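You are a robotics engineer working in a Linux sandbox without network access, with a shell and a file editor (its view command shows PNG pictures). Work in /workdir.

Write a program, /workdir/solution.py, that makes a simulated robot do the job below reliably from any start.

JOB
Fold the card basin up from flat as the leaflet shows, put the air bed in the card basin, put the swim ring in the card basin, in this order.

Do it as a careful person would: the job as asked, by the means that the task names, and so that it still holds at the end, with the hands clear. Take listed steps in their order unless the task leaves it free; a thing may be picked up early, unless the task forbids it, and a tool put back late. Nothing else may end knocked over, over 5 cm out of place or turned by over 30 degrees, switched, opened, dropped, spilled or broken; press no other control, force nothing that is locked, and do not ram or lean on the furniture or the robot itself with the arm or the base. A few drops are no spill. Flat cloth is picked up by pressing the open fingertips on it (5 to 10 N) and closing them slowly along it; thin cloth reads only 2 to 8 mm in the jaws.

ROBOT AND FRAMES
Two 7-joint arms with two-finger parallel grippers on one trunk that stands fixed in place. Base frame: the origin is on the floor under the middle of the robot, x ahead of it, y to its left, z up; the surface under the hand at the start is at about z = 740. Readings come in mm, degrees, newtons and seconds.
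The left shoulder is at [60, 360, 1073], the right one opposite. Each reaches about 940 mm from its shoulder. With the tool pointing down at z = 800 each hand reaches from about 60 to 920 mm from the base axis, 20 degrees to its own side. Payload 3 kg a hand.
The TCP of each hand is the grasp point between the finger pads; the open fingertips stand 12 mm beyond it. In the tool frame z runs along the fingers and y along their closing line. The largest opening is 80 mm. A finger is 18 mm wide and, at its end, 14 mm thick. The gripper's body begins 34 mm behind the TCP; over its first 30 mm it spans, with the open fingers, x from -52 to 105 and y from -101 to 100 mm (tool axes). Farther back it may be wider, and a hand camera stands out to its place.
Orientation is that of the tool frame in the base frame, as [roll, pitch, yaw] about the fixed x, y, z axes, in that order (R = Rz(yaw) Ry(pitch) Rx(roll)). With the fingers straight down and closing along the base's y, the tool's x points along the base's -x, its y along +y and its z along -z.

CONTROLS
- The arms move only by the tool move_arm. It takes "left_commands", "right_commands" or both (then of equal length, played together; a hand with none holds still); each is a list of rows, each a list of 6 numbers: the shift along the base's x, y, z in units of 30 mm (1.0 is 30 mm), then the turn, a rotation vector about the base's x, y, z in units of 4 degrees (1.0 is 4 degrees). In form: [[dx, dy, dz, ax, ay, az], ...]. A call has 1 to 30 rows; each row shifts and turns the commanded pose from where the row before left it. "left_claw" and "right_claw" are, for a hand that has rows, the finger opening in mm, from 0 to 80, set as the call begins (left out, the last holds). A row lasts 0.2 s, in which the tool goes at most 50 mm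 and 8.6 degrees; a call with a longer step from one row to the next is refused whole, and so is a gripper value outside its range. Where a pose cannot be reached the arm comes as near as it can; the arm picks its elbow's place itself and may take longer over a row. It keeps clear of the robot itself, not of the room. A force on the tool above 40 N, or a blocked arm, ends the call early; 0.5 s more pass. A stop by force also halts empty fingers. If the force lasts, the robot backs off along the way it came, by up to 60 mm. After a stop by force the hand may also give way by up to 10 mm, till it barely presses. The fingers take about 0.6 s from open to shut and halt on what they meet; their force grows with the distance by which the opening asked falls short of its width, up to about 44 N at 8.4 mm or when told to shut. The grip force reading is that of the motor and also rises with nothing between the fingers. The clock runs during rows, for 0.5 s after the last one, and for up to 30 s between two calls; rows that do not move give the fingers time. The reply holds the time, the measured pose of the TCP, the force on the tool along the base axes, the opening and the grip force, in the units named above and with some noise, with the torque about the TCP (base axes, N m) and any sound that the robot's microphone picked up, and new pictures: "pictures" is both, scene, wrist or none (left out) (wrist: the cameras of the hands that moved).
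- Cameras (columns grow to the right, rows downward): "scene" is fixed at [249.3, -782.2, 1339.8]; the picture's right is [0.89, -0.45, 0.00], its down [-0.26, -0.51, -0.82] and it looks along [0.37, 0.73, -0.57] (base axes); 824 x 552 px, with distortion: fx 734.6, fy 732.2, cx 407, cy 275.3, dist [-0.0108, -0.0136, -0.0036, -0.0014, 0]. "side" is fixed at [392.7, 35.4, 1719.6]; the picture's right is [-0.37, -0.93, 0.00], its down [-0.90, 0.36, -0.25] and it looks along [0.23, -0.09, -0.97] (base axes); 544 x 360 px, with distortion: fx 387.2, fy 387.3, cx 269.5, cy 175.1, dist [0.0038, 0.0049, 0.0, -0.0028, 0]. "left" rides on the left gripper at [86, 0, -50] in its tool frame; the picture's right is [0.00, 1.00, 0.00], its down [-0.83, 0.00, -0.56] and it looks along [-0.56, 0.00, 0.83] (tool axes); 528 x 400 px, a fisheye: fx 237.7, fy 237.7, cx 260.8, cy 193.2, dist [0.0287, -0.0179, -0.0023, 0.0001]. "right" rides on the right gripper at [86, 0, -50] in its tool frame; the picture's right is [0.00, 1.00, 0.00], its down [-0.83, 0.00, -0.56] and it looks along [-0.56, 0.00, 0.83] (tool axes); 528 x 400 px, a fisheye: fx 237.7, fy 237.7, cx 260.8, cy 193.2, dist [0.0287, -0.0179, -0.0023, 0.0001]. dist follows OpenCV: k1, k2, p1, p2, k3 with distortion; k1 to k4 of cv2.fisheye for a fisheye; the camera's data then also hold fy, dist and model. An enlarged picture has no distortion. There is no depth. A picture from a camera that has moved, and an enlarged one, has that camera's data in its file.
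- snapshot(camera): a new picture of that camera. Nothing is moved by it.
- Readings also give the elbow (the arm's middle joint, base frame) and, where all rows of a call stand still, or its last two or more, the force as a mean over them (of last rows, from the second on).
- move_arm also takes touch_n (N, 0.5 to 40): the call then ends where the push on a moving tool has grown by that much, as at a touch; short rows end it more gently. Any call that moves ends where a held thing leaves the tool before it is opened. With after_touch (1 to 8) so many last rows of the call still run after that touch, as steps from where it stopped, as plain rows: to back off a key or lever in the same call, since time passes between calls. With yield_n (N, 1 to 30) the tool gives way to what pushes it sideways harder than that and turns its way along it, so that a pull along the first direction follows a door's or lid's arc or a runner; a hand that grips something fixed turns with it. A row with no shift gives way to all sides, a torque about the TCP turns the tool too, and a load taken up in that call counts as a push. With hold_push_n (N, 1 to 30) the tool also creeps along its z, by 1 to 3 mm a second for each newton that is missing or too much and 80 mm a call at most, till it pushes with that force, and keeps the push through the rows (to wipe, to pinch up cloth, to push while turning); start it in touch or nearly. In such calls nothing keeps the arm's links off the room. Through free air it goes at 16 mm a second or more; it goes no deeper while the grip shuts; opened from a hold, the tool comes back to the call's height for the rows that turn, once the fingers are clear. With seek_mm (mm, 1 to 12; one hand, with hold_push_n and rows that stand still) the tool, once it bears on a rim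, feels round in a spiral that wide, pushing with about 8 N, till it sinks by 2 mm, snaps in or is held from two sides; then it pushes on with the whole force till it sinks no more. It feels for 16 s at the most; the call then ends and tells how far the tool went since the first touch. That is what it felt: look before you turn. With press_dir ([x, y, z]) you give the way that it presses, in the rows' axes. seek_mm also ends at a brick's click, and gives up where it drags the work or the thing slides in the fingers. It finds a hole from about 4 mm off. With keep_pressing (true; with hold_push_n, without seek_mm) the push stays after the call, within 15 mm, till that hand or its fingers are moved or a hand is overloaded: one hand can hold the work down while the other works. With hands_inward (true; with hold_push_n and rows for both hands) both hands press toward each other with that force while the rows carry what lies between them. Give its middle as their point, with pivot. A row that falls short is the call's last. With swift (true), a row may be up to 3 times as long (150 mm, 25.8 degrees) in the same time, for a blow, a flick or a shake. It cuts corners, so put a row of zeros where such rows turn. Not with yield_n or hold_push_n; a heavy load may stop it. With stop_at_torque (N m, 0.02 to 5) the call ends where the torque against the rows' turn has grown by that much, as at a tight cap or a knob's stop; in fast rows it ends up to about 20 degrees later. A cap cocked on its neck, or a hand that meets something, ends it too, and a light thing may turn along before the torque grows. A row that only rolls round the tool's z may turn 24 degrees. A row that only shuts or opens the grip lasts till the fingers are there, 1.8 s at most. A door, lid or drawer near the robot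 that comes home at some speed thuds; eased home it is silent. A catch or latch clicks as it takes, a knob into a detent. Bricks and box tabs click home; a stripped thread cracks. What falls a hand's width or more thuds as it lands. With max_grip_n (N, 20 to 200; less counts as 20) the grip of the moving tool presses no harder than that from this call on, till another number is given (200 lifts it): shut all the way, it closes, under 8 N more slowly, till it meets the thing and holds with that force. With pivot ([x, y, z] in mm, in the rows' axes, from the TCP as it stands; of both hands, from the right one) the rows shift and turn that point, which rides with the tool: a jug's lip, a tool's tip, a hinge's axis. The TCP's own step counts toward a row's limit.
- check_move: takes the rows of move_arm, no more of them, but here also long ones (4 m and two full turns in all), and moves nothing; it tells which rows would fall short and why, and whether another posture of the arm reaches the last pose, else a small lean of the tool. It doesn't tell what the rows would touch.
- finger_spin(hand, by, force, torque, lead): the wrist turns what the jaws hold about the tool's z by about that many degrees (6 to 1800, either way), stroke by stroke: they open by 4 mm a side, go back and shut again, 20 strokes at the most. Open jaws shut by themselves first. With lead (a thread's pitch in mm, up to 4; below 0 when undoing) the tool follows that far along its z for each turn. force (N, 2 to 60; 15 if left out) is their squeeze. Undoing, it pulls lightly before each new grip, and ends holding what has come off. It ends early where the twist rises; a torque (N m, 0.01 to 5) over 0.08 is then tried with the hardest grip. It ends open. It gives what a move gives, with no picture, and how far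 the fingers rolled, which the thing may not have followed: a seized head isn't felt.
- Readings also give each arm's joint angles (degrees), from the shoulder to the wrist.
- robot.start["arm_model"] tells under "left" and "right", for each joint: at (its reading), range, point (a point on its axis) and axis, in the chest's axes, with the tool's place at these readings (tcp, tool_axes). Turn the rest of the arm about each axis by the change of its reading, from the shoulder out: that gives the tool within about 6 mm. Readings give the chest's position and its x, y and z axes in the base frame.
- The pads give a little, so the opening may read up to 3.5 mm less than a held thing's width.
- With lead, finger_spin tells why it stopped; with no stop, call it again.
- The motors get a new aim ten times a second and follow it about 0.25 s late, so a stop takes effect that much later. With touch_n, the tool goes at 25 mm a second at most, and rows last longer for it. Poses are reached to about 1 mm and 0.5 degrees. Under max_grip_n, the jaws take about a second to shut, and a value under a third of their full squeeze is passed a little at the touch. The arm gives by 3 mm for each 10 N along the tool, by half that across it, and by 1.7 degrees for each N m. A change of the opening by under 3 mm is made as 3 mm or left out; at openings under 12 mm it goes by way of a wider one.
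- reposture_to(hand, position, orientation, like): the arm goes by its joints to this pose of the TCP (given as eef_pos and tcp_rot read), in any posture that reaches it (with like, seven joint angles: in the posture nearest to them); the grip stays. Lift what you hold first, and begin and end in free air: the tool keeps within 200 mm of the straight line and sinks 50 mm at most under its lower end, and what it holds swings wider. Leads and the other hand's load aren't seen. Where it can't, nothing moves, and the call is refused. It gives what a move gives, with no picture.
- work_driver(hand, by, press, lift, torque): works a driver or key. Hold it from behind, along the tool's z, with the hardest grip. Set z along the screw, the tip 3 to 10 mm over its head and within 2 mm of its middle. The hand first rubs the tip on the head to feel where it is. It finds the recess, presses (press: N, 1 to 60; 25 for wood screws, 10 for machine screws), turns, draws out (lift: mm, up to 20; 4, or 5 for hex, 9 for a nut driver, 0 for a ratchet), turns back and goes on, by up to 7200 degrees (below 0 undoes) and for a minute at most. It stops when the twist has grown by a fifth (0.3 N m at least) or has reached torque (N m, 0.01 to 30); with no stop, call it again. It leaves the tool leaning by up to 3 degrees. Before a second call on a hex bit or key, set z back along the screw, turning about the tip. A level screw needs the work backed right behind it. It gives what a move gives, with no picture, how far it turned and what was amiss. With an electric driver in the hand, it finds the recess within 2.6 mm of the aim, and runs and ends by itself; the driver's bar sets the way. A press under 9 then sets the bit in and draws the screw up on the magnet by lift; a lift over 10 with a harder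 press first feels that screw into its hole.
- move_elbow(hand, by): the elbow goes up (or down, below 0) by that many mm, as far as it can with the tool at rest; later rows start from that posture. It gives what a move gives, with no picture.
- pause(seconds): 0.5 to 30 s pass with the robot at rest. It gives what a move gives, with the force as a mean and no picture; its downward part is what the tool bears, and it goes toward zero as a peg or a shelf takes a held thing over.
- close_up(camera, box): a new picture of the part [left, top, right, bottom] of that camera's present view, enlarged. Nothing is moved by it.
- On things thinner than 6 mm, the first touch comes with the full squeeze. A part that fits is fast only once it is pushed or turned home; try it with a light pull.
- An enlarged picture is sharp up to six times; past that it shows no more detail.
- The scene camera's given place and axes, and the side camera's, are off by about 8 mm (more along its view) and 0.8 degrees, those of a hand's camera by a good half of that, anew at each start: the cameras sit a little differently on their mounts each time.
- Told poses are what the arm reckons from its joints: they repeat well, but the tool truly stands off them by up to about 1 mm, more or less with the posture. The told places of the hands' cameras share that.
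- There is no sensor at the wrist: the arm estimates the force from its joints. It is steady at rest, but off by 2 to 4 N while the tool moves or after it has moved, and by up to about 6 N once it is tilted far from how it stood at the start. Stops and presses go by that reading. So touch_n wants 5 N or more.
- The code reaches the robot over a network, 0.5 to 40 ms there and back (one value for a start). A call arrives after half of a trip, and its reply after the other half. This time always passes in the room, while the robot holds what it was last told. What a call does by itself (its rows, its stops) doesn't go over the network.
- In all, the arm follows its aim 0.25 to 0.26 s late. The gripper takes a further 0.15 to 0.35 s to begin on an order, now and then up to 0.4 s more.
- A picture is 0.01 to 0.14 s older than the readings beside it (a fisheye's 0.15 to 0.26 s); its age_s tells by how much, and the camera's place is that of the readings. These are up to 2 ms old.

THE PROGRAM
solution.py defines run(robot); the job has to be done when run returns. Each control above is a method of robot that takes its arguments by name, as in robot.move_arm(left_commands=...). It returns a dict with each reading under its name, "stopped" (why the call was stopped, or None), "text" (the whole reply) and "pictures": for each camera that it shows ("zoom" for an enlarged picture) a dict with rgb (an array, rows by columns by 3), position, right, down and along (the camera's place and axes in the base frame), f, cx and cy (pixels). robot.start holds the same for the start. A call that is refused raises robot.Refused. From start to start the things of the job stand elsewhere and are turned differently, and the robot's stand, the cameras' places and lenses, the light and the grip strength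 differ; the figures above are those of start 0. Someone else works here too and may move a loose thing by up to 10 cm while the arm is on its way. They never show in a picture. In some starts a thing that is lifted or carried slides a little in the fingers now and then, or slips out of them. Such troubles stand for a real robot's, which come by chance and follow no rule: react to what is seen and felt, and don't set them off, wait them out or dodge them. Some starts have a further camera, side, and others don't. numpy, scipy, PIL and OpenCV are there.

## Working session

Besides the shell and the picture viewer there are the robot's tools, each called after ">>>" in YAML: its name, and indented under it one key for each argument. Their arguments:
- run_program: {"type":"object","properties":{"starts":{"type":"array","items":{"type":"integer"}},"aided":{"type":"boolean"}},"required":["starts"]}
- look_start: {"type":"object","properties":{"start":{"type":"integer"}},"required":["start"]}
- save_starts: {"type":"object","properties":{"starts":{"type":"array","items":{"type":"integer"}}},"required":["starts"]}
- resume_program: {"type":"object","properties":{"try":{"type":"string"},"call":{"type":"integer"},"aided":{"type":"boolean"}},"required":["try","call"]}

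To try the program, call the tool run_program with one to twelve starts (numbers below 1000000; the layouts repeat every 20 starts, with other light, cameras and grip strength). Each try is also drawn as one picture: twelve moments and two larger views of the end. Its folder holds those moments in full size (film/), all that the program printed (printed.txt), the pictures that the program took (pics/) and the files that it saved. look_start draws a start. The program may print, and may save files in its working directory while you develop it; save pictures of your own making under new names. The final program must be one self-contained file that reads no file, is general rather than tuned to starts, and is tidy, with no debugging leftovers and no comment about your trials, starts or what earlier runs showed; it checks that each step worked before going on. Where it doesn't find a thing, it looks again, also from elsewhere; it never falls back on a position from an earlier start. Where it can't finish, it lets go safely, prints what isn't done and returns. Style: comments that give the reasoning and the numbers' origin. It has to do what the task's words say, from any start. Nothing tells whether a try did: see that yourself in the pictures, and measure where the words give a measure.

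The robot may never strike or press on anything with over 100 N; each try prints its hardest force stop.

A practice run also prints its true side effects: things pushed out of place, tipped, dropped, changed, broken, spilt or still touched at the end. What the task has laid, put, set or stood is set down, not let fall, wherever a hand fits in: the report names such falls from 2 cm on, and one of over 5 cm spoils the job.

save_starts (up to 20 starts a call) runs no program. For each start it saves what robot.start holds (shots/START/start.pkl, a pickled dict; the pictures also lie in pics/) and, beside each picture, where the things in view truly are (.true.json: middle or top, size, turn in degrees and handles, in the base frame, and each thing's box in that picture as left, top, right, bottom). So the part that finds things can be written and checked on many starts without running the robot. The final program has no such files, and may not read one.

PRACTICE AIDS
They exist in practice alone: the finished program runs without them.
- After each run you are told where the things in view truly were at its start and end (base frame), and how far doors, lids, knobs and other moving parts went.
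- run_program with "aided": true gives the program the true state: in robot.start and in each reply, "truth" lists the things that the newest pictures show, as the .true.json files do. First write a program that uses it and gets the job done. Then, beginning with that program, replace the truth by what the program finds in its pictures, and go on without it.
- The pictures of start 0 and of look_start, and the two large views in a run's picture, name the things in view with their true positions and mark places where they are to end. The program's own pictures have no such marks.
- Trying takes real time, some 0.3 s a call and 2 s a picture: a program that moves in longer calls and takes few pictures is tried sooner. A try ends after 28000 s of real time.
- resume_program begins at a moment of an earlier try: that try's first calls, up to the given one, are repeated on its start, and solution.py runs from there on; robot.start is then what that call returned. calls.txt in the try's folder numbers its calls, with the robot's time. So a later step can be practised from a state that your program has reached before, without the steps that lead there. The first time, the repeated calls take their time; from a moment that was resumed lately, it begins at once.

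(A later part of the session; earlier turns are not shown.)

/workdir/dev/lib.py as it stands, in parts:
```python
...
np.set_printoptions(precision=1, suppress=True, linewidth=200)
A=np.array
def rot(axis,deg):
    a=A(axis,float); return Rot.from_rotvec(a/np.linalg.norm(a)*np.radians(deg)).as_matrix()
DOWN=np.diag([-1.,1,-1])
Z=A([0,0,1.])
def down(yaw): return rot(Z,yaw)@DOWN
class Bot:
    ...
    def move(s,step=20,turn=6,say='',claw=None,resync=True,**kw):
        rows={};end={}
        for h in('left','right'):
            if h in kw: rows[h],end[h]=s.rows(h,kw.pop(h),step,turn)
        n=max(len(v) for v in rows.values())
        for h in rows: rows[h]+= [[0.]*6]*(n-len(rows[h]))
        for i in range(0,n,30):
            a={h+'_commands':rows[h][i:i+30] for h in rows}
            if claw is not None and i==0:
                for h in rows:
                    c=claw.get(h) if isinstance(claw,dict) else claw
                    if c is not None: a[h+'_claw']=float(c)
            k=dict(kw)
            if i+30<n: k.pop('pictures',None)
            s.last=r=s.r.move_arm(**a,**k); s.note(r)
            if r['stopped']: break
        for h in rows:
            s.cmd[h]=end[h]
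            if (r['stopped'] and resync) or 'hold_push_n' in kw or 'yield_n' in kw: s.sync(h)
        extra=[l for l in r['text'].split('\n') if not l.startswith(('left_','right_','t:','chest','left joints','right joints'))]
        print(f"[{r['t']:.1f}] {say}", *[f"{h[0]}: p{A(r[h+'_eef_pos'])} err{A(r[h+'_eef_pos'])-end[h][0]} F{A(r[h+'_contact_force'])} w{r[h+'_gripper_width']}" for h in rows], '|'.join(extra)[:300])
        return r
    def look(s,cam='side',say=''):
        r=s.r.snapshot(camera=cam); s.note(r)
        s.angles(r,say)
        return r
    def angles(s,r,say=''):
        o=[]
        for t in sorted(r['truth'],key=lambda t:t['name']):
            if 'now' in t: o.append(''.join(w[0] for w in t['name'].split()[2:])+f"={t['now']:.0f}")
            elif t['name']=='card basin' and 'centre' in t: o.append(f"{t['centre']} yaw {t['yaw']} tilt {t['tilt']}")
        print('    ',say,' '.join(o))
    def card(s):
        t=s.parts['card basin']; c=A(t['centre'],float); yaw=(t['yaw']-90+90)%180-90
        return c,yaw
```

>>> run_program:
  starts: [14]
  aided: true

```text
start 14: the program ran to its end; ended at 40 s after 28 calls; force stops 0; side effects: card pool is still touched; picture: runs/004_start14/film.png
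truly, at the start (base frame, mm): card basin middle [587.0, -91.0, 741.0], turned 89.0 degrees; air bed middle [606.0, -420.0, 749.0], turned -4.0 degrees; card basin top [583.0, -91.0, 742.0], turned 89.0 degrees; swim ring middle [623.0, 167.0, 749.0], turned -88.0 degrees; card basin right back ear middle [499.0, 40.0, 741.0], turned to 0.0 degrees (shut 90.0, open 0.0); card basin left inner wall middle [582.0, -267.0, 741.0], turned to 0.0 degrees (shut 90.0, open 0.0); card basin left wall top middle [583.0, -241.0, 741.0], turned to 0.0 degrees (shut 90.0, open 0.0); card basin left back ear middle [493.0, -218.0, 741.0], turned to 0.0 degrees (shut 90.0, open 0.0); card basin left outer wall middle [584.0, -216.0, 741.0], turned to 0.0 degrees (shut 90.0, open 0.0); card basin back wall middle [495.0, -89.0, 741.0], turned to -0.0 degrees (shut 90.0, open 0.0); card basin right wall top middle [590.0, 59.0, 741.0], turned to 0.0 degrees (shut 90.0, open 0.0); card basin right outer wall middle [590.0, 33.0, 741.0], turned to 0.0 degrees (shut 90.0, open 0.0); card basin right inner wall middle [591.0, 85.0, 741.0], turned to 0.0 degrees (shut 90.0, open 0.0); card basin left front ear middle [674.0, -222.0, 741.0], turned to 0.0 degrees (shut 90.0, open 0.0); card basin right front ear middle [680.0, 35.0, 741.0], turned to 0.0 degrees (shut 90.0, open 0.0)
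truly, at the end (base frame, mm): card basin middle [593.0, -89.0, 741.0], turned 91.0 degrees; air bed middle [606.0, -420.0, 749.0], turned -4.0 degrees; card basin top [589.0, -89.0, 742.0], turned 91.0 degrees; swim ring middle [623.0, 167.0, 749.0], turned -88.0 degrees; card basin right outer wall middle [591.0, 35.0, 741.0], turned to 0.9 degrees (shut 90.0, open 0.0); card basin right wall top middle [590.0, 61.0, 742.0], turned to 0.0 degrees (shut 90.0, open 0.0); card basin left back ear middle [505.0, -219.0, 741.0], turned to 0.3 degrees (shut 90.0, open 0.0); card basin right inner wall middle [590.0, 87.0, 742.0], turned to -0.0 degrees (shut 90.0, open 0.0); card basin back wall middle [501.0, -91.0, 741.0], turned to 0.0 degrees (shut 90.0, open 0.0); card basin right back ear middle [500.0, 38.0, 741.0], turned to 0.4 degrees (shut 90.0, open 0.0); card basin right front ear middle [681.0, 41.0, 742.0], turned to 1.0 degrees (shut 90.0, open 0.0); card basin front wall middle [685.0, -88.0, 741.0], turned to 0.0 degrees (shut 90.0, open 0.0); card basin left outer wall middle [595.0, -214.0, 741.0], turned to -0.0 degrees (shut 90.0, open 0.0); card basin left wall top middle [595.0, -239.0, 741.0], turned to 0.0 degrees (shut 90.0, open 0.0); card basin left inner wall middle [596.0, -265.0, 741.0], turned to 0.0 degrees (shut 90.0, open 0.0); card basin left front ear middle [686.0, -216.0, 741.0], turned to 0.0 degrees (shut 90.0, open 0.0)
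truly, parts that move: card basin right back ear turns from 90 (shut) to 0 (open) degrees: 0 at the start, 0 to 0.4 on the way, 0.4 at the end; card basin left inner wall turns from 90 (shut) to 0 (open) degrees: 0 at the start, 0 to 0 on the way, 0 at the end; card basin left wall top turns from 90 (shut) to 0 (open) degrees: 0 at the start, 0 to 0 on the way, 0 at the end; card basin left back ear turns from 90 (shut) to 0 (open) degrees: 0 at the start, 0 to 0.3 on the way, 0.3 at the end; card basin left outer wall turns from 90 (shut) to 0 (open) degrees: 0 at the start, 0 to 0 on the way, -0 at the end; card basin back wall turns from 90 (shut) to 0 (open) degrees: -0 at the start, -0 to 12.3 on the way, 0 at the end; card basin right wall top turns from 90 (shut) to 0 (open) degrees: 0 at the start, 0 to 0 on the way, 0 at the end; card basin right outer wall turns from 90 (shut) to 0 (open) degrees: 0 at the start, 0 to 1 on the way, 0.9 at the end
 10.1] w80.1 
[8.9] lower r: p[ 448.1 -158.1  758.9] err[-0.7  0.5 -1.1] F[-0.2  0.7  1.4] w0.0 
[10.4] touch table r: p[ 447.3 -158.5  751.9] err[-1.5  0.1  6.9] F[-1.6 -2.1  5. ] w0.0 stopped in row 5 (right hand): the force on the tool changed by as much as was asked; the commanded pose now lies on the row's line, as far along as the tool got
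[11.6] in -133 r: p[ 453.2 -158.5  752.4] err[ 0.4  0.2 -0.1] F[-0.3 -0.4  0.6] w0.0 
[12.7] in -131 r: p[ 455.1 -158.1  752.5] err[0.3 0.6 0. ] F[-0.2  0.1  0.6] w0.0 
[13.9] in -130 r: p[ 456.6 -158.3  752.7] err[0.8 0.4 0.2] F[-0.7  0.1  0.1] w0.0 
[15.0] in -129 r: p[ 457.  -158.1  752.8] err[0.2 0.6 0.3] F[-2.8 -1.8  0.7] w0.0 
[16.2] in -128 r: p[ 458.2 -158.1  752.9] err[0.4 0.7 0.4] F[-2.8 -1.8  0.7] w0.0 
[17.3] in -127 r: p[ 459.7 -158.8  752.7] err[ 0.9 -0.   0.2] F[-2.7 -1.8  0.6] w0.0 
      [589.0, -91.0, 741.0] yaw 89.0 tilt 0 bw=-0 fw=0 lbe=0 lfe=0 liw=-0 low=0 lwt=-0 rbe=0 rfe=0 riw=-0 row=0 rwt=-0
[18.9] up -126 17 r: p[ 459.8 -158.2  756.2] err[ 0.   0.6 -0.8] F[-2.8 -1.9 -0.5] w0.0 
      [589.0, -91.0, 741.0] yaw 89.0 tilt 0 bw=4 fw=0 lbe=0 lfe=0 liw=-0 low=0 lwt=-0 rbe=0 rfe=0 riw=-0 row=0 rwt=-0
[20.5] up -124 22 r: p[ 461.4 -158.6  761.3] err[-0.4  0.2 -0.7] F[-4.4 -1.8  0. ] w0.0 
      [590.0, -91.0, 742.0] yaw 90.0 tilt 0 bw=9 fw=0 lbe=0 lfe=0 liw=-0 low=0 lwt=-0 rbe=0 rfe=0 riw=-0 row=0 rwt=-0
[22.1] up -120 27 r: p[ 464.3 -158.9  765.9] err[-1.5 -0.  -1.1] F[-5.1 -3.3  0.4] w0.0 
      [591.0, -90.0, 743.0] yaw 90.0 tilt 1 bw=12 fw=0 lbe=0 lfe=0 liw=-0 low=0 lwt=-0 rbe=0 rfe=1 riw=-0 row=1 rwt=-0
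[23.9] up -110 35 r: p[ 476.8 -157.8  775.1] err[1.  1.3 0.1] F[-1.3 -0.4  0.1] w0.0 
      [593.0, -89.0, 741.0] yaw 91.0 tilt 0 bw=0 fw=0 lbe=0 lfe=0 liw=0 low=0 lwt=0 rbe=0 rfe=1 riw=0 row=1 rwt=0
[25.7] up -100 40 r: p[ 486.3 -157.9  780.4] err[0.5 1.3 0.4] F[-0.5  0.7 -0.5] w0.0 
      [593.0, -89.0, 741.0] yaw 91.0 tilt 0 bw=0 fw=0 lbe=0 lfe=0 liw=0 low=0 lwt=0 rbe=0 rfe=1 riw=0 row=1 rwt=0
[27.5] up -83 40 r: p[ 503.3 -158.4  780.4] err[0.5 1.1 0.4] F[-0.1  0.   1.2] w0.0 
      [593.0, -89.0, 741.0] yaw 91.0 tilt 0 bw=0 fw=0 lbe=0 lfe=0 liw=0 low=0 lwt=0 rbe=0 rfe=1 riw=0 row=1 rwt=0
[29.3] back r: p[ 449.6 -157.8  780.2] err[0.8 0.8 0.2] F[0.3 0.4 1. ] w0.0 
      [593.0, -89.0, 741.0] yaw 91.0 tilt 0 bw=0 fw=0 lbe=0 lfe=0 liw=0 low=0 lwt=0 rbe=0 rfe=1 riw=-0 row=1 rwt=0
      [593.0, -89.0, 741.0] yaw 91.0 tilt 0 bw=0 fw=0 lbe=0 lfe=0 liw=0 low=-0 lwt=0 rbe=0 rfe=1 riw=-0 row=1 rwt=0
```

```bash
cd /workdir; cat > solution.py <<'E'
import sys; sys.path.insert(0,'/workdir/dev')
from lib import *
def run(robot):
    b=Bot(robot); c,yaw=b.card(); print(c,yaw)
    Q=rot(Z,yaw)
    def P(x,y,z): return A([c[0],c[1],740.])+Q@A([x,y,z],float)
    X=Q@A([1.,0,0]); Y=Q@A([0,1.,0])
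    def padpose(x,y,z,lean):
        # outer finger's pad tip edge at (x,y,z); lean outward
        R=rot(Y,-lean)@down(yaw+90)
        u=rot(Y,-lean)@X
        return P(x,y,z)+40*u-12*R[:,2],R
    b.move(left=[(P(-5,50,40),down(yaw-90))],right=[(P(-85,-85,60),down(yaw+90))],claw={'left':80,'right':80},step=30,say='above')
    b.move(left=[(P(-5,50,5),None)],touch_n=6,step=3,say='touch card')
    b.move(left=[(b.cmd['left'][0],None,5)],hold_push_n=28,keep_pressing=True,say='hold')
    b.move(right=[padpose(-121,-85,8,2.5)],say='lower')
    b.move(right=[padpose(-121,-85,-5,2.5)],touch_n=6,step=3,say='touch table')
    b.look('side')
    for x in (-117,-115,-114,-113):
        r=b.move(right=[padpose(x,-85,0.6,2.5)+(1,),padpose(x,-85,0.6,2.5)+(2,)],say=f'in {x}')
    b.angles(r)
    for th in (5,10,15,20,30,40,50,60):
        t=np.radians(th); L=44.5-th/20
        p=padpose(-68.5-L*np.cos(t),-85,0.6+L*np.sin(t)-th/15,2.5+min(th*0.7,20))
        r=b.move(right=[p+(3,),p+(2,)],say=f'th {th}')
        b.angles(r)
    b.look('scene')
    b.move(right=[padpose(-135,-85,35,20)],step=10,say='back')
    b.look('side')
    r=robot.pause(seconds=10)
    b.angles(r)
E
```

```text
(no output)
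```

>>> run_program:
  starts: [14]
  aided: true

```text
start 14: the program ran to its end; ended at 40 s after 22 calls; force stops 0; side effects: card pool is still touched; picture: runs/005_start14/film.png
truly, at the start (base frame, mm): card basin middle [587.0, -91.0, 741.0], turned 89.0 degrees; air bed middle [606.0, -420.0, 749.0], turned -4.0 degrees; card basin top [583.0, -91.0, 742.0], turned 89.0 degrees; swim ring middle [623.0, 167.0, 749.0], turned -88.0 degrees; card basin right back ear middle [499.0, 40.0, 741.0], turned to 0.0 degrees (shut 90.0, open 0.0); card basin left inner wall middle [582.0, -267.0, 741.0], turned to 0.0 degrees (shut 90.0, open 0.0); card basin left wall top middle [583.0, -241.0, 741.0], turned to 0.0 degrees (shut 90.0, open 0.0); card basin left back ear middle [493.0, -218.0, 741.0], turned to 0.0 degrees (shut 90.0, open 0.0); card basin left outer wall middle [584.0, -216.0, 741.0], turned to 0.0 degrees (shut 90.0, open 0.0); card basin back wall middle [495.0, -89.0, 741.0], turned to -0.0 degrees (shut 90.0, open 0.0); card basin right wall top middle [590.0, 59.0, 741.0], turned to 0.0 degrees (shut 90.0, open 0.0); card basin right outer wall middle [590.0, 33.0, 741.0], turned to 0.0 degrees (shut 90.0, open 0.0); card basin right inner wall middle [591.0, 85.0, 741.0], turned to 0.0 degrees (shut 90.0, open 0.0); card basin left front ear middle [674.0, -222.0, 741.0], turned to 0.0 degrees (shut 90.0, open 0.0); card basin right front ear middle [680.0, 35.0, 741.0], turned to 0.0 degrees (shut 90.0, open 0.0)
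truly, at the end (base frame, mm): card basin middle [589.0, -93.0, 741.0], turned 89.0 degrees; air bed middle [606.0, -420.0, 749.0], turned -4.0 degrees; card basin top [585.0, -93.0, 742.0], turned 89.0 degrees; swim ring middle [623.0, 167.0, 749.0], turned -88.0 degrees; card basin right outer wall middle [592.0, 31.0, 741.0], turned to 0.0 degrees (shut 90.0, open 0.0); card basin left back ear middle [496.0, -220.0, 741.0], turned to 0.0 degrees (shut 90.0, open 0.0); card basin right wall top middle [592.0, 57.0, 741.0], turned to -0.0 degrees (shut 90.0, open 0.0); card basin back wall middle [497.0, -91.0, 741.0], turned to 0.0 degrees (shut 90.0, open 0.0); card basin front wall middle [681.0, -95.0, 741.0], turned to 0.0 degrees (shut 90.0, open 0.0); card basin right back ear middle [501.0, 37.0, 741.0], turned to 0.0 degrees (shut 90.0, open 0.0); card basin right front ear middle [683.0, 34.0, 741.0], turned to 0.0 degrees (shut 90.0, open 0.0); card basin right inner wall middle [593.0, 83.0, 741.0], turned to -0.0 degrees (shut 90.0, open 0.0); card basin left outer wall middle [587.0, -218.0, 741.0], turned to 0.0 degrees (shut 90.0, open 0.0); card basin left wall top middle [586.0, -243.0, 741.0], turned to -0.0 degrees (shut 90.0, open 0.0); card basin left inner wall middle [586.0, -269.0, 741.0], turned to -0.0 degrees (shut 90.0, open 0.0); card basin left front ear middle [677.0, -224.0, 741.0], turned to 0.0 degrees (shut 90.0, open 0.0)
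truly, parts that move: card basin right back ear turns from 90 (shut) to 0 (open) degrees: 0 at the start, 0 to 0 on the way, 0 at the end; card basin left inner wall turns from 90 (shut) to 0 (open) degrees: 0 at the start, 0 to 0 on the way, -0 at the end; card basin left wall top turns from 90 (shut) to 0 (open) degrees: 0 at the start, 0 to 0 on the way, -0 at the end; card basin left back ear turns from 90 (shut) to 0 (open) degrees: 0 at the start, 0 to 0 on the way, 0 at the end; card basin left outer wall turns from 90 (shut) to 0 (open) degrees: 0 at the start, 0 to 0 on the way, 0 at the end; card basin back wall turns from 90 (shut) to 0 (open) degrees: -0 at the start, -0 to -0 on the way, 0 at the end; card basin right wall top turns from 90 (shut) to 0 (open) degrees: 0 at the start, 0 to 0 on the way, -0 at the end; card basin right outer wall turns from 90 (shut) to 0 (open) degrees: 0 at the start, 0 to 0 on the way, 0 at the end
 -117 r: p[ 507.  -174.8  754.2] err[-1.  -0.2 -0.1] F[0.3 0.5 3. ] w80.1 
[13.0] in -115 r: p[ 509.3 -174.3  754.1] err[-0.7  0.4 -0.2] F[-0.6  1.   2.4] w80.1 
[14.2] in -114 r: p[ 510.4 -174.9  754.4] err[-0.6 -0.2  0.1] F[-2.1  1.   1. ] w80.1 
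[15.3] in -113 r: p[ 510.6 -174.9  754.1] err[-1.4 -0.2 -0.2] F[-2.5  1.1  2.1] w80.1 
      [588.0, -93.0, 741.0] yaw 89.0 tilt 0 bw=0 fw=0 lbe=0 lfe=0 liw=-0 low=0 lwt=-0 rbe=0 rfe=0 riw=-0 row=0 rwt=-0
[16.8] th 5 r: p[ 510.9 -174.4  760.4] err[-0.6  0.3  0.2] F[0.3 0.8 1.1] w80.1 
      [589.0, -93.0, 741.0] yaw 89.0 tilt 0 bw=0 fw=0 lbe=0 lfe=0 liw=-0 low=0 lwt=-0 rbe=0 rfe=0 riw=-0 row=0 rwt=-0
[18.4] th 10 r: p[ 510.8 -174.8  765.7] err[-0.4 -0.1 -0.3] F[0.1 1.2 1.8] w80.1 
      [589.0, -93.0, 741.0] yaw 89.0 tilt 0 bw=0 fw=0 lbe=0 lfe=0 liw=-0 low=0 lwt=-0 rbe=0 rfe=0 riw=-0 row=0 rwt=-0
[19.9] th 15 r: p[ 511.  -174.3  771.4] err[-0.   0.4 -0.2] F[-0.4 -0.6  2.2] w80.1 
      [589.0, -93.0, 741.0] yaw 89.0 tilt 0 bw=0 fw=0 lbe=0 lfe=0 liw=-0 low=0 lwt=-0 rbe=0 rfe=0 riw=-0 row=0 rwt=-0
[21.5] th 20 r: p[ 510.7 -175.1  777.3] err[-0.4 -0.4  0.3] F[-0.9  0.6  1.7] w80.1 
      [589.0, -93.0, 741.0] yaw 89.0 tilt 0 bw=0 fw=0 lbe=0 lfe=0 liw=-0 low=0 lwt=-0 rbe=0 rfe=0 riw=-0 row=0 rwt=-0
[23.0] th 30 r: p[ 511.9 -175.   786.8] err[-0.3 -0.3  0.3] F[-0.5  1.   0.8] w80.1 
      [589.0, -93.0, 741.0] yaw 89.0 tilt 0 bw=0 fw=0 lbe=0 lfe=0 liw=-0 low=0 lwt=-0 rbe=0 rfe=0 riw=-0 row=0 rwt=-0
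[24.6] th 40 r: p[ 516.7 -174.8  791.7] err[-0.1 -0.   0.1] F[-0.7  1.3  0.7] w80.1 
      [589.0, -93.0, 741.0] yaw 89.0 tilt 0 bw=0 fw=0 lbe=0 lfe=0 liw=-0 low=0 lwt=-0 rbe=0 rfe=0 riw=-0 row=0 rwt=-0
[26.1] th 50 r: p[ 522.5 -174.6  795.8] err[ 0.1  0.3 -0. ] F[0.2 1.1 0.8] w80.1 
      [589.0, -93.0, 741.0] yaw 89.0 tilt 0 bw=0 fw=0 lbe=0 lfe=0 liw=-0 low=0 lwt=-0 rbe=0 rfe=0 riw=-0 row=0 rwt=-0
[27.7] th 60 r: p[ 528.5 -174.8  798.9] err[-0.1  0.2 -0. ] F[0.2 1.2 1.2] w80.1 
      [589.0, -93.0, 741.0] yaw 89.0 tilt 0 bw=0 fw=0 lbe=0 lfe=0 liw=-0 low=0 lwt=-0 rbe=0 rfe=0 riw=-0 row=0 rwt=-0
      [589.0, -93.0, 741.0] yaw 89.0 tilt 0 bw=0 fw=0 lbe=0 lfe=0 liw=-0 low=0 lwt=-0 rbe=0 rfe=0 riw=-0 row=0 rwt=-0
[29.4] back r: p[ 484.  -173.4  799.7] err[-0.   0.8 -0.3] F[1.1 0.9 1.2] w80.1 
      [589.0, -93.0, 741.0] yaw 89.0 tilt 0 bw=0 fw=0 lbe=0 lfe=0 liw=-0 low=0 lwt=-0 rbe=0 rfe=0 riw=-0 row=0 rwt=-0
      [589.0, -93.0, 741.0] yaw 89.0 tilt 0 bw=0 fw=0 lbe=0 lfe=0 liw=-0 low=0 lwt=-0 rbe=0 rfe=0 riw=-0 row=0 rwt=-0
```

```bash
cd /workdir; head -12 runs/005_start14/printed.txt | cut -c1-220; python3 -c "
import cv2,glob,numpy as np
f=sorted(glob.glob('runs/005_start14/film/*.png')); print(f, cv2.imread(f[0]).shape)"
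```

```text
[587. -91. 741.] -1.0
[3.8] above l: p[583.4 -40.9 780. ] err[0.5 0.  0. ] F[ 1.6  0.2 -1. ] w80.1 r: p[ 500.2 -173.9  799.2] err[-0.3  0.6 -0.8] F[0.1 0.2 0.2] w80.1 
[6.5] touch card l: p[582.9 -40.  754.7] err[0.  0.9 9.7] F[ 2.3 -1.4  0.9] w80.1 stopped in row 11 (left hand): the force on the tool changed by as much as was asked; the commanded pose now lies on the row's line, as fa
[8.1] hold l: p[583.7 -40.6 754.3] err[ 0.8 -0.6 -0.4] F[-5.7  6.6 28.6] w80.1 
[9.2] lower r: p[ 502.8 -173.9  761.6] err[-1.2  0.7 -0.1] F[0.6 0.9 1.2] w80.1 
[10.7] touch table r: p[ 503.8 -174.   754.5] err[-0.2  0.6  5.8] F[0.7 0.3 1.7] w80.1 stopped in row 5 (right hand): the force on the tool changed by as much as was asked; the commanded pose now lies on the row's line, 
      [588.0, -92.0, 741.0] yaw 89.0 tilt 0 bw=0 fw=0 lbe=0 lfe=0 liw=-0 low=0 lwt=-0 rbe=0 rfe=0 riw=-0 row=0 rwt=-0
[11.9] in -117 r: p[ 507.  -174.8  754.2] err[-1.  -0.2 -0.1] F[0.3 0.5 3. ] w80.1 
[13.0] in -115 r: p[ 509.3 -174.3  754.1] err[-0.7  0.4 -0.2] F[-0.6  1.   2.4] w80.1 
[14.2] in -114 r: p[ 510.4 -174.9  754.4] err[-0.6 -0.2  0.1] F[-2.1  1.   1. ] w80.1 
[15.3] in -113 r: p[ 510.6 -174.9  754.1] err[-1.4 -0.2 -0.2] F[-2.5  1.1  2.1] w80.1 
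      [588.0, -93.0, 741.0] yaw 89.0 tilt 0 bw=0 fw=0 lbe=0 lfe=0 liw=-0 low=0 lwt=-0 rbe=0 rfe=0 riw=-0 row=0 rwt=-0
['runs/005_start14/film/00_0s.png', 'runs/005_start14/film/01_7s.png', 'runs/005_start14/film/02_7s.png', 'runs/005_start14/film/03_12s.png', 'runs/005_start14/film/04_18s.png', 'runs/005_start14/film/05_18s.png', 'runs/005_start14/film/06_25s.png', 'runs/005_start14/film/07_25s.png', 'runs/005_start14/film/08_28s.png', 'runs/005_start14/film/09_40s.png', 'runs/005_start14/film/10_40s.png', 'runs/005_start14/film/11_40s.png'] (400, 640, 3)
```

View /workdir/runs/005_start14/film.png

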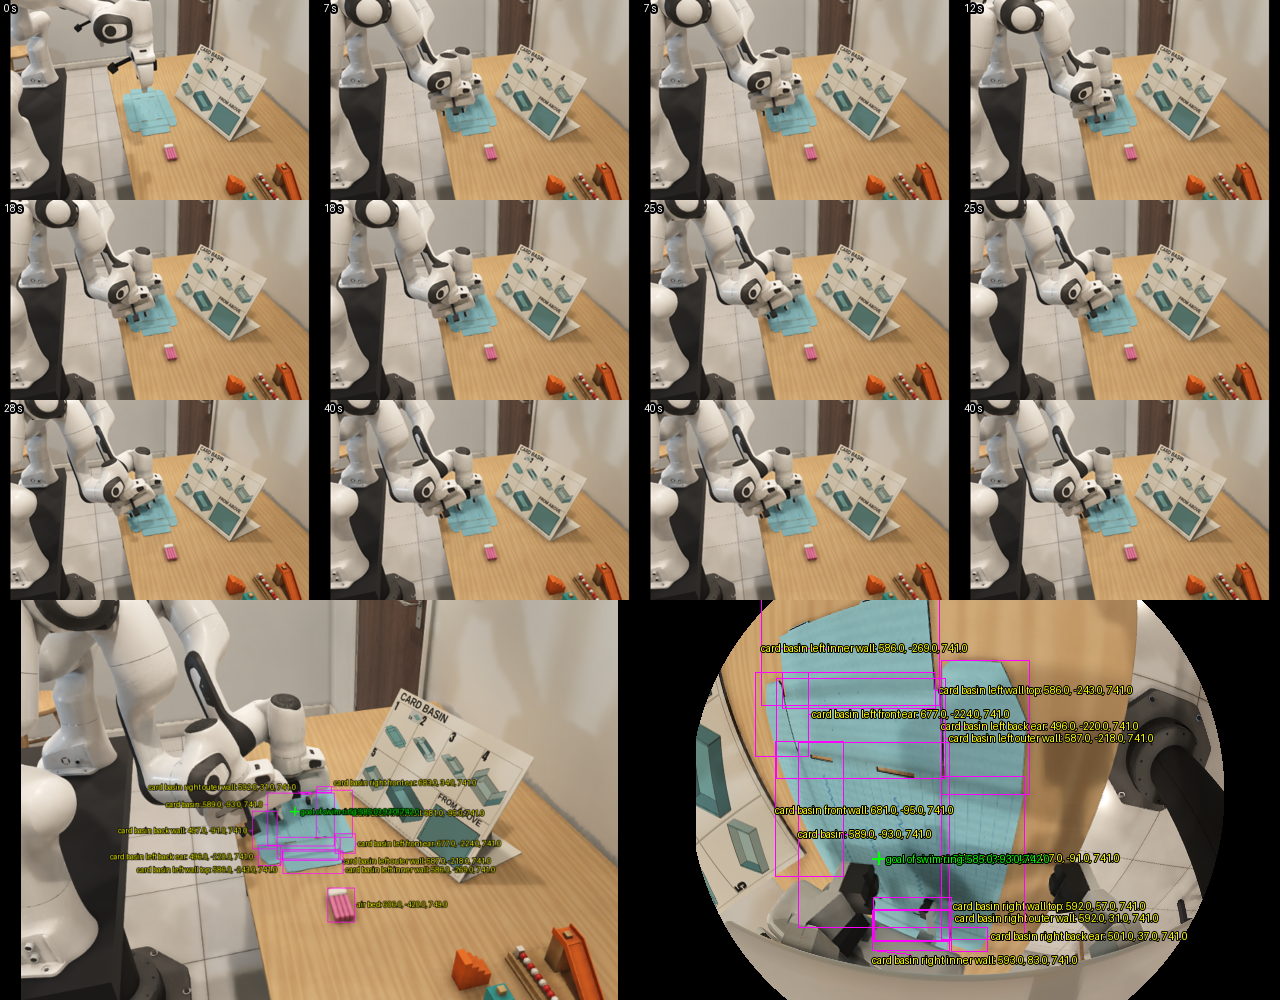

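```bash
cd /workdir; cat >> dev/lib.py <<'E'
    def ang(s,name):
        return s.parts['card basin '+name]['now']
    def frame(s):
        # finer card pose from the mean of several parts
        c,yaw=s.card()
        try:
            a=A(s.parts['card basin left outer wall']['pivot']);b=A(s.parts['card basin right outer wall']['pivot'])
            d=a-b
            if d[1]<0: d=-d
            y2=np.degrees(np.arctan2(-d[0],d[1]))
            if abs(y2-yaw)<1.5: yaw=(y2+yaw)/2; c=(c+a+b)/3
        except KeyError: pass
        Q=rot(Z,yaw)
        return (lambda x,y,z: A([c[0],c[1],740.])+Q@A([x,y,z],float)),Q,yaw
E
cat > solution.py <<'E'
import sys; sys.path.insert(0,'/workdir/dev')
from lib import *
def run(robot):
    b=Bot(robot); P,Q,yaw=b.frame()
    b.move(left=[(P(-5,50,40),down(yaw-90))],right=[(P(-85,-85,60),down(yaw+90))],claw={'left':80,'right':80},step=30,say='above')
    b.move(left=[(P(-5,50,5),None)],touch_n=6,step=3,say='touch card')
    b.move(left=[(b.cmd['left'][0],None,5)],hold_push_n=28,keep_pressing=True,say='hold')
    for mode,lean,F in (('pad',2.0,6),('back',0,6),('back',2.5,6),('pad',2.0,9)):
        print('=====',mode,lean,F)
        P,Q,yaw=b.frame(); X=Q[:,0]; Y=Q[:,1]
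        def pose(x,z,lean):
            R=rot(Y,-lean)@down(yaw+90); u=rot(Y,-lean)@X
            return P(x,-85,z)+(40 if mode=='pad' else -14)*u-12*R[:,2],R
        b.move(right=[pose(-121,20,lean)],claw=80 if mode=='pad' else 0,say='over')
        b.move(right=[pose(-121,5,lean)],say='lower')
        b.move(right=[pose(-121,-5,lean)],touch_n=6,step=3,say='touch table')
        p=b.cmd['right'][0]
        r=b.move(right=[(p+X*12,None)],touch_n=5,step=3,say='touch edge')
        r=b.move(right=[(b.cmd['right'][0],None,4)],hold_push_n=F,press_dir=list(X),say='press')
        for k in range(9):
            r=b.move(right=[(b.cmd['right'][0]+A([0,0,4.]),None,4)],hold_push_n=F,press_dir=list(X),say='up')
            b.angles(r)
            if b.ang('back wall')<1: break
        b.move(right=[(b.cmd['right'][0]-X*40,None)],say='back')
        b.angles(b.last)
        if b.ang('back wall')>3: break
E
```

```text
(no output)
```

>>> run_program:
  starts: [14]
  aided: true

```text
start 14: the program ran to its end; ended at 41 s after 31 calls; force stops 1, the hardest at 40 N; side effects: card pool is still touched; card pool back is still touched; picture: runs/006_start14/film.png
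truly, at the start (base frame, mm): card basin middle [587.0, -91.0, 741.0], turned 89.0 degrees; air bed middle [606.0, -420.0, 749.0], turned -4.0 degrees; card basin top [583.0, -91.0, 742.0], turned 89.0 degrees; swim ring middle [623.0, 167.0, 749.0], turned -88.0 degrees; card basin right back ear middle [499.0, 40.0, 741.0], turned to 0.0 degrees (shut 90.0, open 0.0); card basin left inner wall middle [582.0, -267.0, 741.0], turned to 0.0 degrees (shut 90.0, open 0.0); card basin left wall top middle [583.0, -241.0, 741.0], turned to 0.0 degrees (shut 90.0, open 0.0); card basin left back ear middle [493.0, -218.0, 741.0], turned to 0.0 degrees (shut 90.0, open 0.0); card basin left outer wall middle [584.0, -216.0, 741.0], turned to 0.0 degrees (shut 90.0, open 0.0); card basin back wall middle [495.0, -89.0, 741.0], turned to -0.0 degrees (shut 90.0, open 0.0); card basin right wall top middle [590.0, 59.0, 741.0], turned to 0.0 degrees (shut 90.0, open 0.0); card basin right outer wall middle [590.0, 33.0, 741.0], turned to 0.0 degrees (shut 90.0, open 0.0); card basin right inner wall middle [591.0, 85.0, 741.0], turned to 0.0 degrees (shut 90.0, open 0.0); card basin left front ear middle [674.0, -222.0, 741.0], turned to 0.0 degrees (shut 90.0, open 0.0); card basin right front ear middle [680.0, 35.0, 741.0], turned to 0.0 degrees (shut 90.0, open 0.0)
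truly, at the end (base frame, mm): card basin middle [618.0, -85.0, 741.0], turned 99.0 degrees; air bed middle [606.0, -420.0, 749.0], turned -4.0 degrees; card basin top [614.0, -85.0, 742.0], turned 99.0 degrees; swim ring middle [623.0, 167.0, 749.0], turned -88.0 degrees; card basin left back ear middle [548.0, -225.0, 741.0], turned to 0.0 degrees (shut 90.0, open 0.0); card basin back wall middle [527.0, -98.0, 741.0], turned to -0.0 degrees (shut 90.0, open 0.0); card basin right outer wall middle [600.0, 39.0, 741.0], turned to 0.0 degrees (shut 90.0, open 0.0); card basin right back ear middle [509.0, 29.0, 741.0], turned to 0.0 degrees (shut 90.0, open 0.0); card basin right wall top middle [596.0, 64.0, 741.0], turned to -0.0 degrees (shut 90.0, open 0.0); card basin left outer wall middle [637.0, -208.0, 741.0], turned to 0.0 degrees (shut 90.0, open 0.0); card basin front wall middle [709.0, -71.0, 741.0], turned to 0.0 degrees (shut 90.0, open 0.0); card basin right inner wall middle [592.0, 89.0, 741.0], turned to -0.0 degrees (shut 90.0, open 0.0); card basin left wall top middle [640.0, -233.0, 741.0], turned to 0.0 degrees (shut 90.0, open 0.0); card basin right front ear middle [688.0, 56.0, 741.0], turned to 0.0 degrees (shut 90.0, open 0.0); card basin left inner wall middle [644.0, -258.0, 741.0], turned to 0.0 degrees (shut 90.0, open 0.0); card basin left front ear middle [727.0, -198.0, 741.0], turned to 0.0 degrees (shut 90.0, open 0.0)
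truly, parts that move: card basin right back ear turns from 90 (shut) to 0 (open) degrees: 0 at the start, 0 to 0 on the way, 0 at the end; card basin left inner wall turns from 90 (shut) to 0 (open) degrees: 0 at the start, 0 to 0 on the way, 0 at the end; card basin left wall top turns from 90 (shut) to 0 (open) degrees: 0 at the start, 0 to 0 on the way, 0 at the end; card basin left back ear turns from 90 (shut) to 0 (open) degrees: 0 at the start, 0 to 0 on the way, 0 at the end; card basin left outer wall turns from 90 (shut) to 0 (open) degrees: 0 at the start, 0 to 0 on the way, 0 at the end; card basin back wall turns from 90 (shut) to 0 (open) degrees: -0 at the start, -0 to 0.1 on the way, -0 at the end; card basin right wall top turns from 90 (shut) to 0 (open) degrees: 0 at the start, 0 to 0 on the way, -0 at the end; card basin right outer wall turns from 90 (shut) to 0 (open) degrees: 0 at the start, 0 to 0 on the way, 0 at the end
.6 -181.8  756.8] err[-0.1  0.1  0.4] F[0.2 1.2 1.3] w0.0 stops so far: 1, the hardest at 40 N
[27.2] touch table r: p[ 474.6 -182.2  752.5] err[-0.1 -0.3  6.1] F[0.9 0.8 1.8] w0.0 stops so far: 1, the hardest at 40 N|stopped in row 4 (right hand): the force on the tool changed by as much as was asked; the commanded pose now lies on the row's line, as far along as the tool got
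[28.2] touch edge r: p[ 476.8 -182.3  752.7] err[-9.8 -0.9  0.2] F[-0.8  2.4  1.2] w0.0 stops so far: 1, the hardest at 40 N|stopped in row 2 (right hand): the force on the tool changed by as much as was asked; the commanded pose now lies on the row's line, as far along as the tool got
[29.6] press r: p[ 484.4 -181.5  752.7] err[7.6 0.8 0. ] F[0.3 0.9 0.7] w0.0 stops so far: 1, the hardest at 40 N
[30.9] up r: p[ 492.7 -180.7  756.5] err[ 8.3  0.8 -0.2] F[0.1 1.  0.3] w0.0 stops so far: 1, the hardest at 40 N
      [608.0, -87.0, 741.0] yaw 95.0 tilt 0 bw=-0 fw=0 lbe=0 lfe=0 liw=0 low=0 lwt=0 rbe=0 rfe=0 riw=-0 row=0 rwt=-0
[31.9] back r: p[ 452.8 -183.7  757.1] err[ 0.  -0.2  0.6] F[0.5 1.4 0. ] w0.0 stops so far: 1, the hardest at 40 N
      [608.0, -87.0, 741.0] yaw 95.0 tilt 0 bw=-0 fw=0 lbe=0 lfe=0 liw=0 low=0 lwt=0 rbe=0 rfe=0 riw=-0 row=0 rwt=-0
===== pad 2.0 9
[33.4] over r: p[ 533.8 -178.8  773.5] err[-0.  -0.5  0.1] F[-0.1  1.   0.6] w79.8 stops so far: 1, the hardest at 40 N
[34.1] lower r: p[ 533.6 -178.6  758.9] err[-0.2 -0.3  0.5] F[-0.4  1.   2.1] w79.8 stops so far: 1, the hardest at 40 N
[35.4] touch table r: p[ 533.6 -178.5  754.2] err[-0.2 -0.2  5.8] F[-0.7  1.3  2.6] w79.8 stops so far: 1, the hardest at 40 N|stopped in row 4 (right hand): the force on the tool changed by as much as was asked; the commanded pose now lies on the row's line, as far along as the tool got
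[37.0] touch edge r: p[ 545.9 -177.5  754.2] err[ 0.3 -0.   0. ] F[-1.9  1.   1.2] w79.8 stops so far: 1, the hardest at 40 N
[38.3] press r: p[ 551.2 -177.   754.3] err[5.6 0.5 0.1] F[-1.9  1.1  0.5] w79.8 stops so far: 1, the hardest at 40 N
[39.7] up r: p[ 557.  -176.5  758.2] err[ 5.8  0.5 -0.1] F[-0.7  0.2  0.6] w79.8 stops so far: 1, the hardest at 40 N
      [618.0, -84.0, 741.0] yaw 99.0 tilt 0 bw=0 fw=0 lbe=0 lfe=0 liw=0 low=0 lwt=0 rbe=0 rfe=0 riw=-0 row=0 rwt=-0
[40.8] back r: p[ 517.3 -179.8  758.3] err[0.2 0.1 0.1] F[0.3 0.4 1. ] w79.8 stops so far: 1, the hardest at 40 N
      [618.0, -85.0, 741.0] yaw 99.0 tilt 0 bw=-0 fw=0 lbe=0 lfe=0 liw=0 low=0 lwt=0 rbe=0 rfe=0 riw=-0 row=0 rwt=-0
```

```bash
cd /workdir; cat > pl <<'E'
#!/bin/bash
d=$(ls -d runs/*/ | tail -1); sed -e 's/stopped in row \([0-9]*\) ([a-z]* hand): the force on the tool changed by as much.*/TOUCH \1/' -e 's/ [a-z]*=-\?0\b//g' $d/printed.txt | cut -c1-${1:-170}
E
chmod +x pl; ./pl
```

```text
[3.9] above l: p[583.1 -40.6 779.6] err[ 0.4  0.3 -0.4] F[ 1.2  0.  -1.3] w80.1 r: p[ 499.2 -173.9  799.7] err[-0.7  0.3 -0.3] F[0.1 0.4 0.3] w80.1 
[6.5] touch card l: p[583.3 -40.2 754.6] err[0.6 0.7 9.6] F[ 2.4 -1.2  1.1] w80.1 TOUCH 11
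[8.0] hold l: p[584.4 -40.8 754.6] err[ 1.1 -0.6  0. ] F[ 1.2 -0.4  4. ] w80.1 stops so far: 1, the hardest at 40 N|stopped in row 5 (left hand): the force on the tool pa
===== pad 2.0 6
[8.9] over r: p[ 503.6 -175.4  772.6] err[-0.8 -0.1 -0.8] F[-0.3  0.7  1.2] w80.1 stops so far: 1, the hardest at 40 N
[9.6] lower r: p[ 503.9 -174.8  757.8] err[-0.5  0.5 -0.6] F[-0.4 -0.3  1.4] w80.1 stops so far: 1, the hardest at 40 N
[10.9] touch table r: p[ 504.  -174.8  753.7] err[-0.4  0.5  5.3] F[ 0.  -0.1  2.3] w80.1 stops so far: 1, the hardest at 40 N|TOUCH 4
[12.4] touch edge r: p[ 512.8 -175.2  753.7] err[-3.2 -0.1  0. ] F[0.8 1.2 1.6] w80.1 stops so far: 1, the hardest at 40 N|TOUCH 4
[13.8] press r: p[ 522.1 -175.4  753.8] err[ 9.3 -0.2  0.1] F[-0.5  0.4  0.8] w80.1 stops so far: 1, the hardest at 40 N
[15.1] up r: p[ 527.4 -176.3  757.5] err[ 5.3 -0.9 -0.3] F[-0.5  1.6 -0.3] w80.1 stops so far: 1, the hardest at 40 N
      [599.0, -90.0, 741.0] yaw 92.0 tilt 0
[16.2] back r: p[ 487.8 -174.4  757.5] err[0.4 1.1 0. ] F[0.4 0.7 0.6] w80.1 stops so far: 1, the hardest at 40 N
      [599.0, -90.0, 741.0] yaw 92.0 tilt 0
===== back 0 6
[17.2] over r: p[ 467.1 -179.8  771.7] err[-0.   0.5 -0.3] F[-0.8  0.9  1.2] w0.0 stops so far: 1, the hardest at 40 N
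[17.9] lower r: p[ 467.5 -179.8  757.4] err[0.4 0.5 0.4] F[-0.5  1.5  1.7] w0.0 stops so far: 1, the hardest at 40 N
[19.3] touch table r: p[ 467.4 -180.   752.2] err[0.3 0.3 5.2] F[0.4 1.7 1.4] w0.0 stops so far: 1, the hardest at 40 N|TOUCH 4
[20.5] touch edge r: p[ 472.2 -179.5  752.2] err[-7.2  0.   0. ] F[-0.3  1.8  1.7] w0.0 stops so far: 1, the hardest at 40 N|TOUCH 4
[21.9] press r: p[ 478.5 -179.6  752.2] err[ 6.3 -0.1  0. ] F[-1.1  0.5  2.1] w0.0 stops so far: 1, the hardest at 40 N
[23.2] up r: p[ 483.3 -178.8  755.6] err[ 4.8  0.8 -0.6] F[-0.8  0.9  0.5] w0.0 stops so far: 1, the hardest at 40 N
      [604.0, -88.0, 741.0] yaw 94.0 tilt 0
[24.2] back r: p[ 443.9 -181.2  756.4] err[ 0.6 -0.8  0.8] F[0.7 2.1 1. ] w0.0 stops so far: 1, the hardest at 40 N
      [604.0, -88.0, 741.0] yaw 94.0 tilt 0
===== back 2.5 6
[25.1] over r: p[ 474.7 -181.5  772.6] err[-0.   0.4  1.2] F[-0.5  0.4  0.2] w0.0 stops so far: 1, the hardest at 40 N
[25.9] lower r: p[ 474.6 -181.8  756.8] err[-0.1  0.1  0.4] F[0.2 1.2 1.3] w0.0 stops so far: 1, the hardest at 40 N
[27.2] touch table r: p[ 474.6 -182.2  752.5] err[-0.1 -0.3  6.1] F[0.9 0.8 1.8] w0.0 stops so far: 1, the hardest at 40 N|TOUCH 4
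[28.2] touch edge r: p[ 476.8 -182.3  752.7] err[-9.8 -0.9  0.2] F[-0.8  2.4  1.2] w0.0 stops so far: 1, the hardest at 40 N|TOUCH 2
[29.6] press r: p[ 484.4 -181.5  752.7] err[7.6 0.8 0. ] F[0.3 0.9 0.7] w0.0 stops so far: 1, the hardest at 40 N
[30.9] up r: p[ 492.7 -180.7  756.5] err[ 8.3  0.8 -0.2] F[0.1 1.  0.3] w0.0 stops so far: 1, the hardest at 40 N
      [608.0, -87.0, 741.0] yaw 95.0 tilt 0
[31.9] back r: p[ 452.8 -183.7  757.1] err[ 0.  -0.2  0.6] F[0.5 1.4 0. ] w0.0 stops so far: 1, the hardest at 40 N
      [608.0, -87.0, 741.0] yaw 95.0 tilt 0
===== pad 2.0 9
[33.4] over r: p[ 533.8 -178.8  773.5] err[-0.  -0.5  0.1] F[-0.1  1.   0.6] w79.8 stops so far: 1, the hardest at 40 N
[34.1] lower r: p[ 533.6 -178.6  758.9] err[-0.2 -0.3  0.5] F[-0.4  1.   2.1] w79.8 stops so far: 1, the hardest at 40 N
[35.4] touch table r: p[ 533.6 -178.5  754.2] err[-0.2 -0.2  5.8] F[-0.7  1.3  2.6] w79.8 stops so far: 1, the hardest at 40 N|TOUCH 4
[37.0] touch edge r: p[ 545.9 -177.5  754.2] err[ 0.3 -0.   0. ] F[-1.9  1.   1.2] w79.8 stops so far: 1, the hardest at 40 N
[38.3] press r: p[ 551.2 -177.   754.3] err[5.6 0.5 0.1] F[-1.9  1.1  0.5] w79.8 stops so far: 1, the hardest at 40 N
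[39.7] up r: p[ 557.  -176.5  758.2] err[ 5.8  0.5 -0.1] F[-0.7  0.2  0.6] w79.8 stops so far: 1, the hardest at 40 N
      [618.0, -84.0, 741.0] yaw 99.0 tilt 0
[40.8] back r: p[ 517.3 -179.8  758.3] err[0.2 0.1 0.1] F[0.3 0.4 1. ] w79.8 stops so far: 1, the hardest at 40 N
      [618.0, -85.0, 741.0] yaw 99.0 tilt 0
```

```bash
cd /workdir; python3 - <<'E'
s=open('dev/lib.py').read()
s=s.replace("A=np.array\n","A=np.array\nimport builtins\n_log=open('log.txt','w')\ndef print(*a):\n    builtins.print(*a,file=_log); _log.flush()\n")
s=s.replace("'left joints','right joints'))]","'left joints','right joints','stops so far'))]")
open('dev/lib.py','w').write(s)
E
sed -i 's#\$d/printed.txt#$d/log.txt#' pl
python3 - <<'E'
s=open('/workdir/solution.py').read()
s=s.replace("b.move(left=[(b.cmd['left'][0],None,5)],hold_push_n=28,keep_pressing=True,say='hold')","b.move(left=[(b.cmd['left'][0]-Z*6,None,6),(b.cmd['left'][0]-Z*6,None,3)],say='hold')")
open('/workdir/solution.py','w').write(s)
E
```

```text
(no output)
```

>>> run_program:
  starts: [14]
  aided: true

```text
start 14: the program ran to its end; ended at 42 s after 31 calls; force stops 0; side effects: card pool is still touched; picture: runs/007_start14/film.png
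truly, at the start (base frame, mm): card basin middle [587.0, -91.0, 741.0], turned 89.0 degrees; air bed middle [606.0, -420.0, 749.0], turned -4.0 degrees; card basin top [583.0, -91.0, 742.0], turned 89.0 degrees; swim ring middle [623.0, 167.0, 749.0], turned -88.0 degrees; card basin right back ear middle [499.0, 40.0, 741.0], turned to 0.0 degrees (shut 90.0, open 0.0); card basin left inner wall middle [582.0, -267.0, 741.0], turned to 0.0 degrees (shut 90.0, open 0.0); card basin left wall top middle [583.0, -241.0, 741.0], turned to 0.0 degrees (shut 90.0, open 0.0); card basin left back ear middle [493.0, -218.0, 741.0], turned to 0.0 degrees (shut 90.0, open 0.0); card basin left outer wall middle [584.0, -216.0, 741.0], turned to 0.0 degrees (shut 90.0, open 0.0); card basin back wall middle [495.0, -89.0, 741.0], turned to -0.0 degrees (shut 90.0, open 0.0); card basin right wall top middle [590.0, 59.0, 741.0], turned to 0.0 degrees (shut 90.0, open 0.0); card basin right outer wall middle [590.0, 33.0, 741.0], turned to 0.0 degrees (shut 90.0, open 0.0); card basin right inner wall middle [591.0, 85.0, 741.0], turned to 0.0 degrees (shut 90.0, open 0.0); card basin left front ear middle [674.0, -222.0, 741.0], turned to 0.0 degrees (shut 90.0, open 0.0); card basin right front ear middle [680.0, 35.0, 741.0], turned to 0.0 degrees (shut 90.0, open 0.0)
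truly, at the end (base frame, mm): card basin middle [626.0, -84.0, 741.0], turned 101.0 degrees; air bed middle [606.0, -420.0, 749.0], turned -4.0 degrees; card basin top [622.0, -85.0, 742.0], turned 101.0 degrees; swim ring middle [623.0, 167.0, 749.0], turned -88.0 degrees; card basin left back ear middle [560.0, -228.0, 741.0], turned to 0.0 degrees (shut 90.0, open 0.0); card basin back wall middle [535.0, -101.0, 741.0], turned to 0.1 degrees (shut 90.0, open 0.0); card basin right outer wall middle [603.0, 38.0, 741.0], turned to 0.0 degrees (shut 90.0, open 0.0); card basin right back ear middle [513.0, 25.0, 741.0], turned to 0.0 degrees (shut 90.0, open 0.0); card basin right wall top middle [598.0, 63.0, 741.0], turned to -0.0 degrees (shut 90.0, open 0.0); card basin left outer wall middle [649.0, -207.0, 741.0], turned to 0.0 degrees (shut 90.0, open 0.0); card basin right inner wall middle [593.0, 88.0, 741.0], turned to -0.0 degrees (shut 90.0, open 0.0); card basin left wall top middle [654.0, -232.0, 741.0], turned to 0.0 degrees (shut 90.0, open 0.0); card basin front wall middle [716.0, -67.0, 741.0], turned to 0.0 degrees (shut 90.0, open 0.0); card basin left inner wall middle [658.0, -257.0, 741.0], turned to 0.0 degrees (shut 90.0, open 0.0); card basin right front ear middle [691.0, 59.0, 741.0], turned to 0.0 degrees (shut 90.0, open 0.0); card basin left front ear middle [739.0, -194.0, 741.0], turned to 0.0 degrees (shut 90.0, open 0.0)
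truly, parts that move: card basin right back ear turns from 90 (shut) to 0 (open) degrees: 0 at the start, 0 to 0 on the way, 0 at the end; card basin left inner wall turns from 90 (shut) to 0 (open) degrees: 0 at the start, 0 to 0 on the way, 0 at the end; card basin left wall top turns from 90 (shut) to 0 (open) degrees: 0 at the start, 0 to 0 on the way, 0 at the end; card basin left back ear turns from 90 (shut) to 0 (open) degrees: 0 at the start, 0 to 0 on the way, 0 at the end; card basin left outer wall turns from 90 (shut) to 0 (open) degrees: 0 at the start, 0 to 0 on the way, 0 at the end; card basin back wall turns from 90 (shut) to 0 (open) degrees: -0 at the start, -0 to 0.2 on the way, 0.1 at the end; card basin right wall top turns from 90 (shut) to 0 (open) degrees: 0 at the start, 0 to 0 on the way, -0 at the end; card basin right outer wall turns from 90 (shut) to 0 (open) degrees: 0 at the start, 0 to 0 on the way, 0 at the end
```

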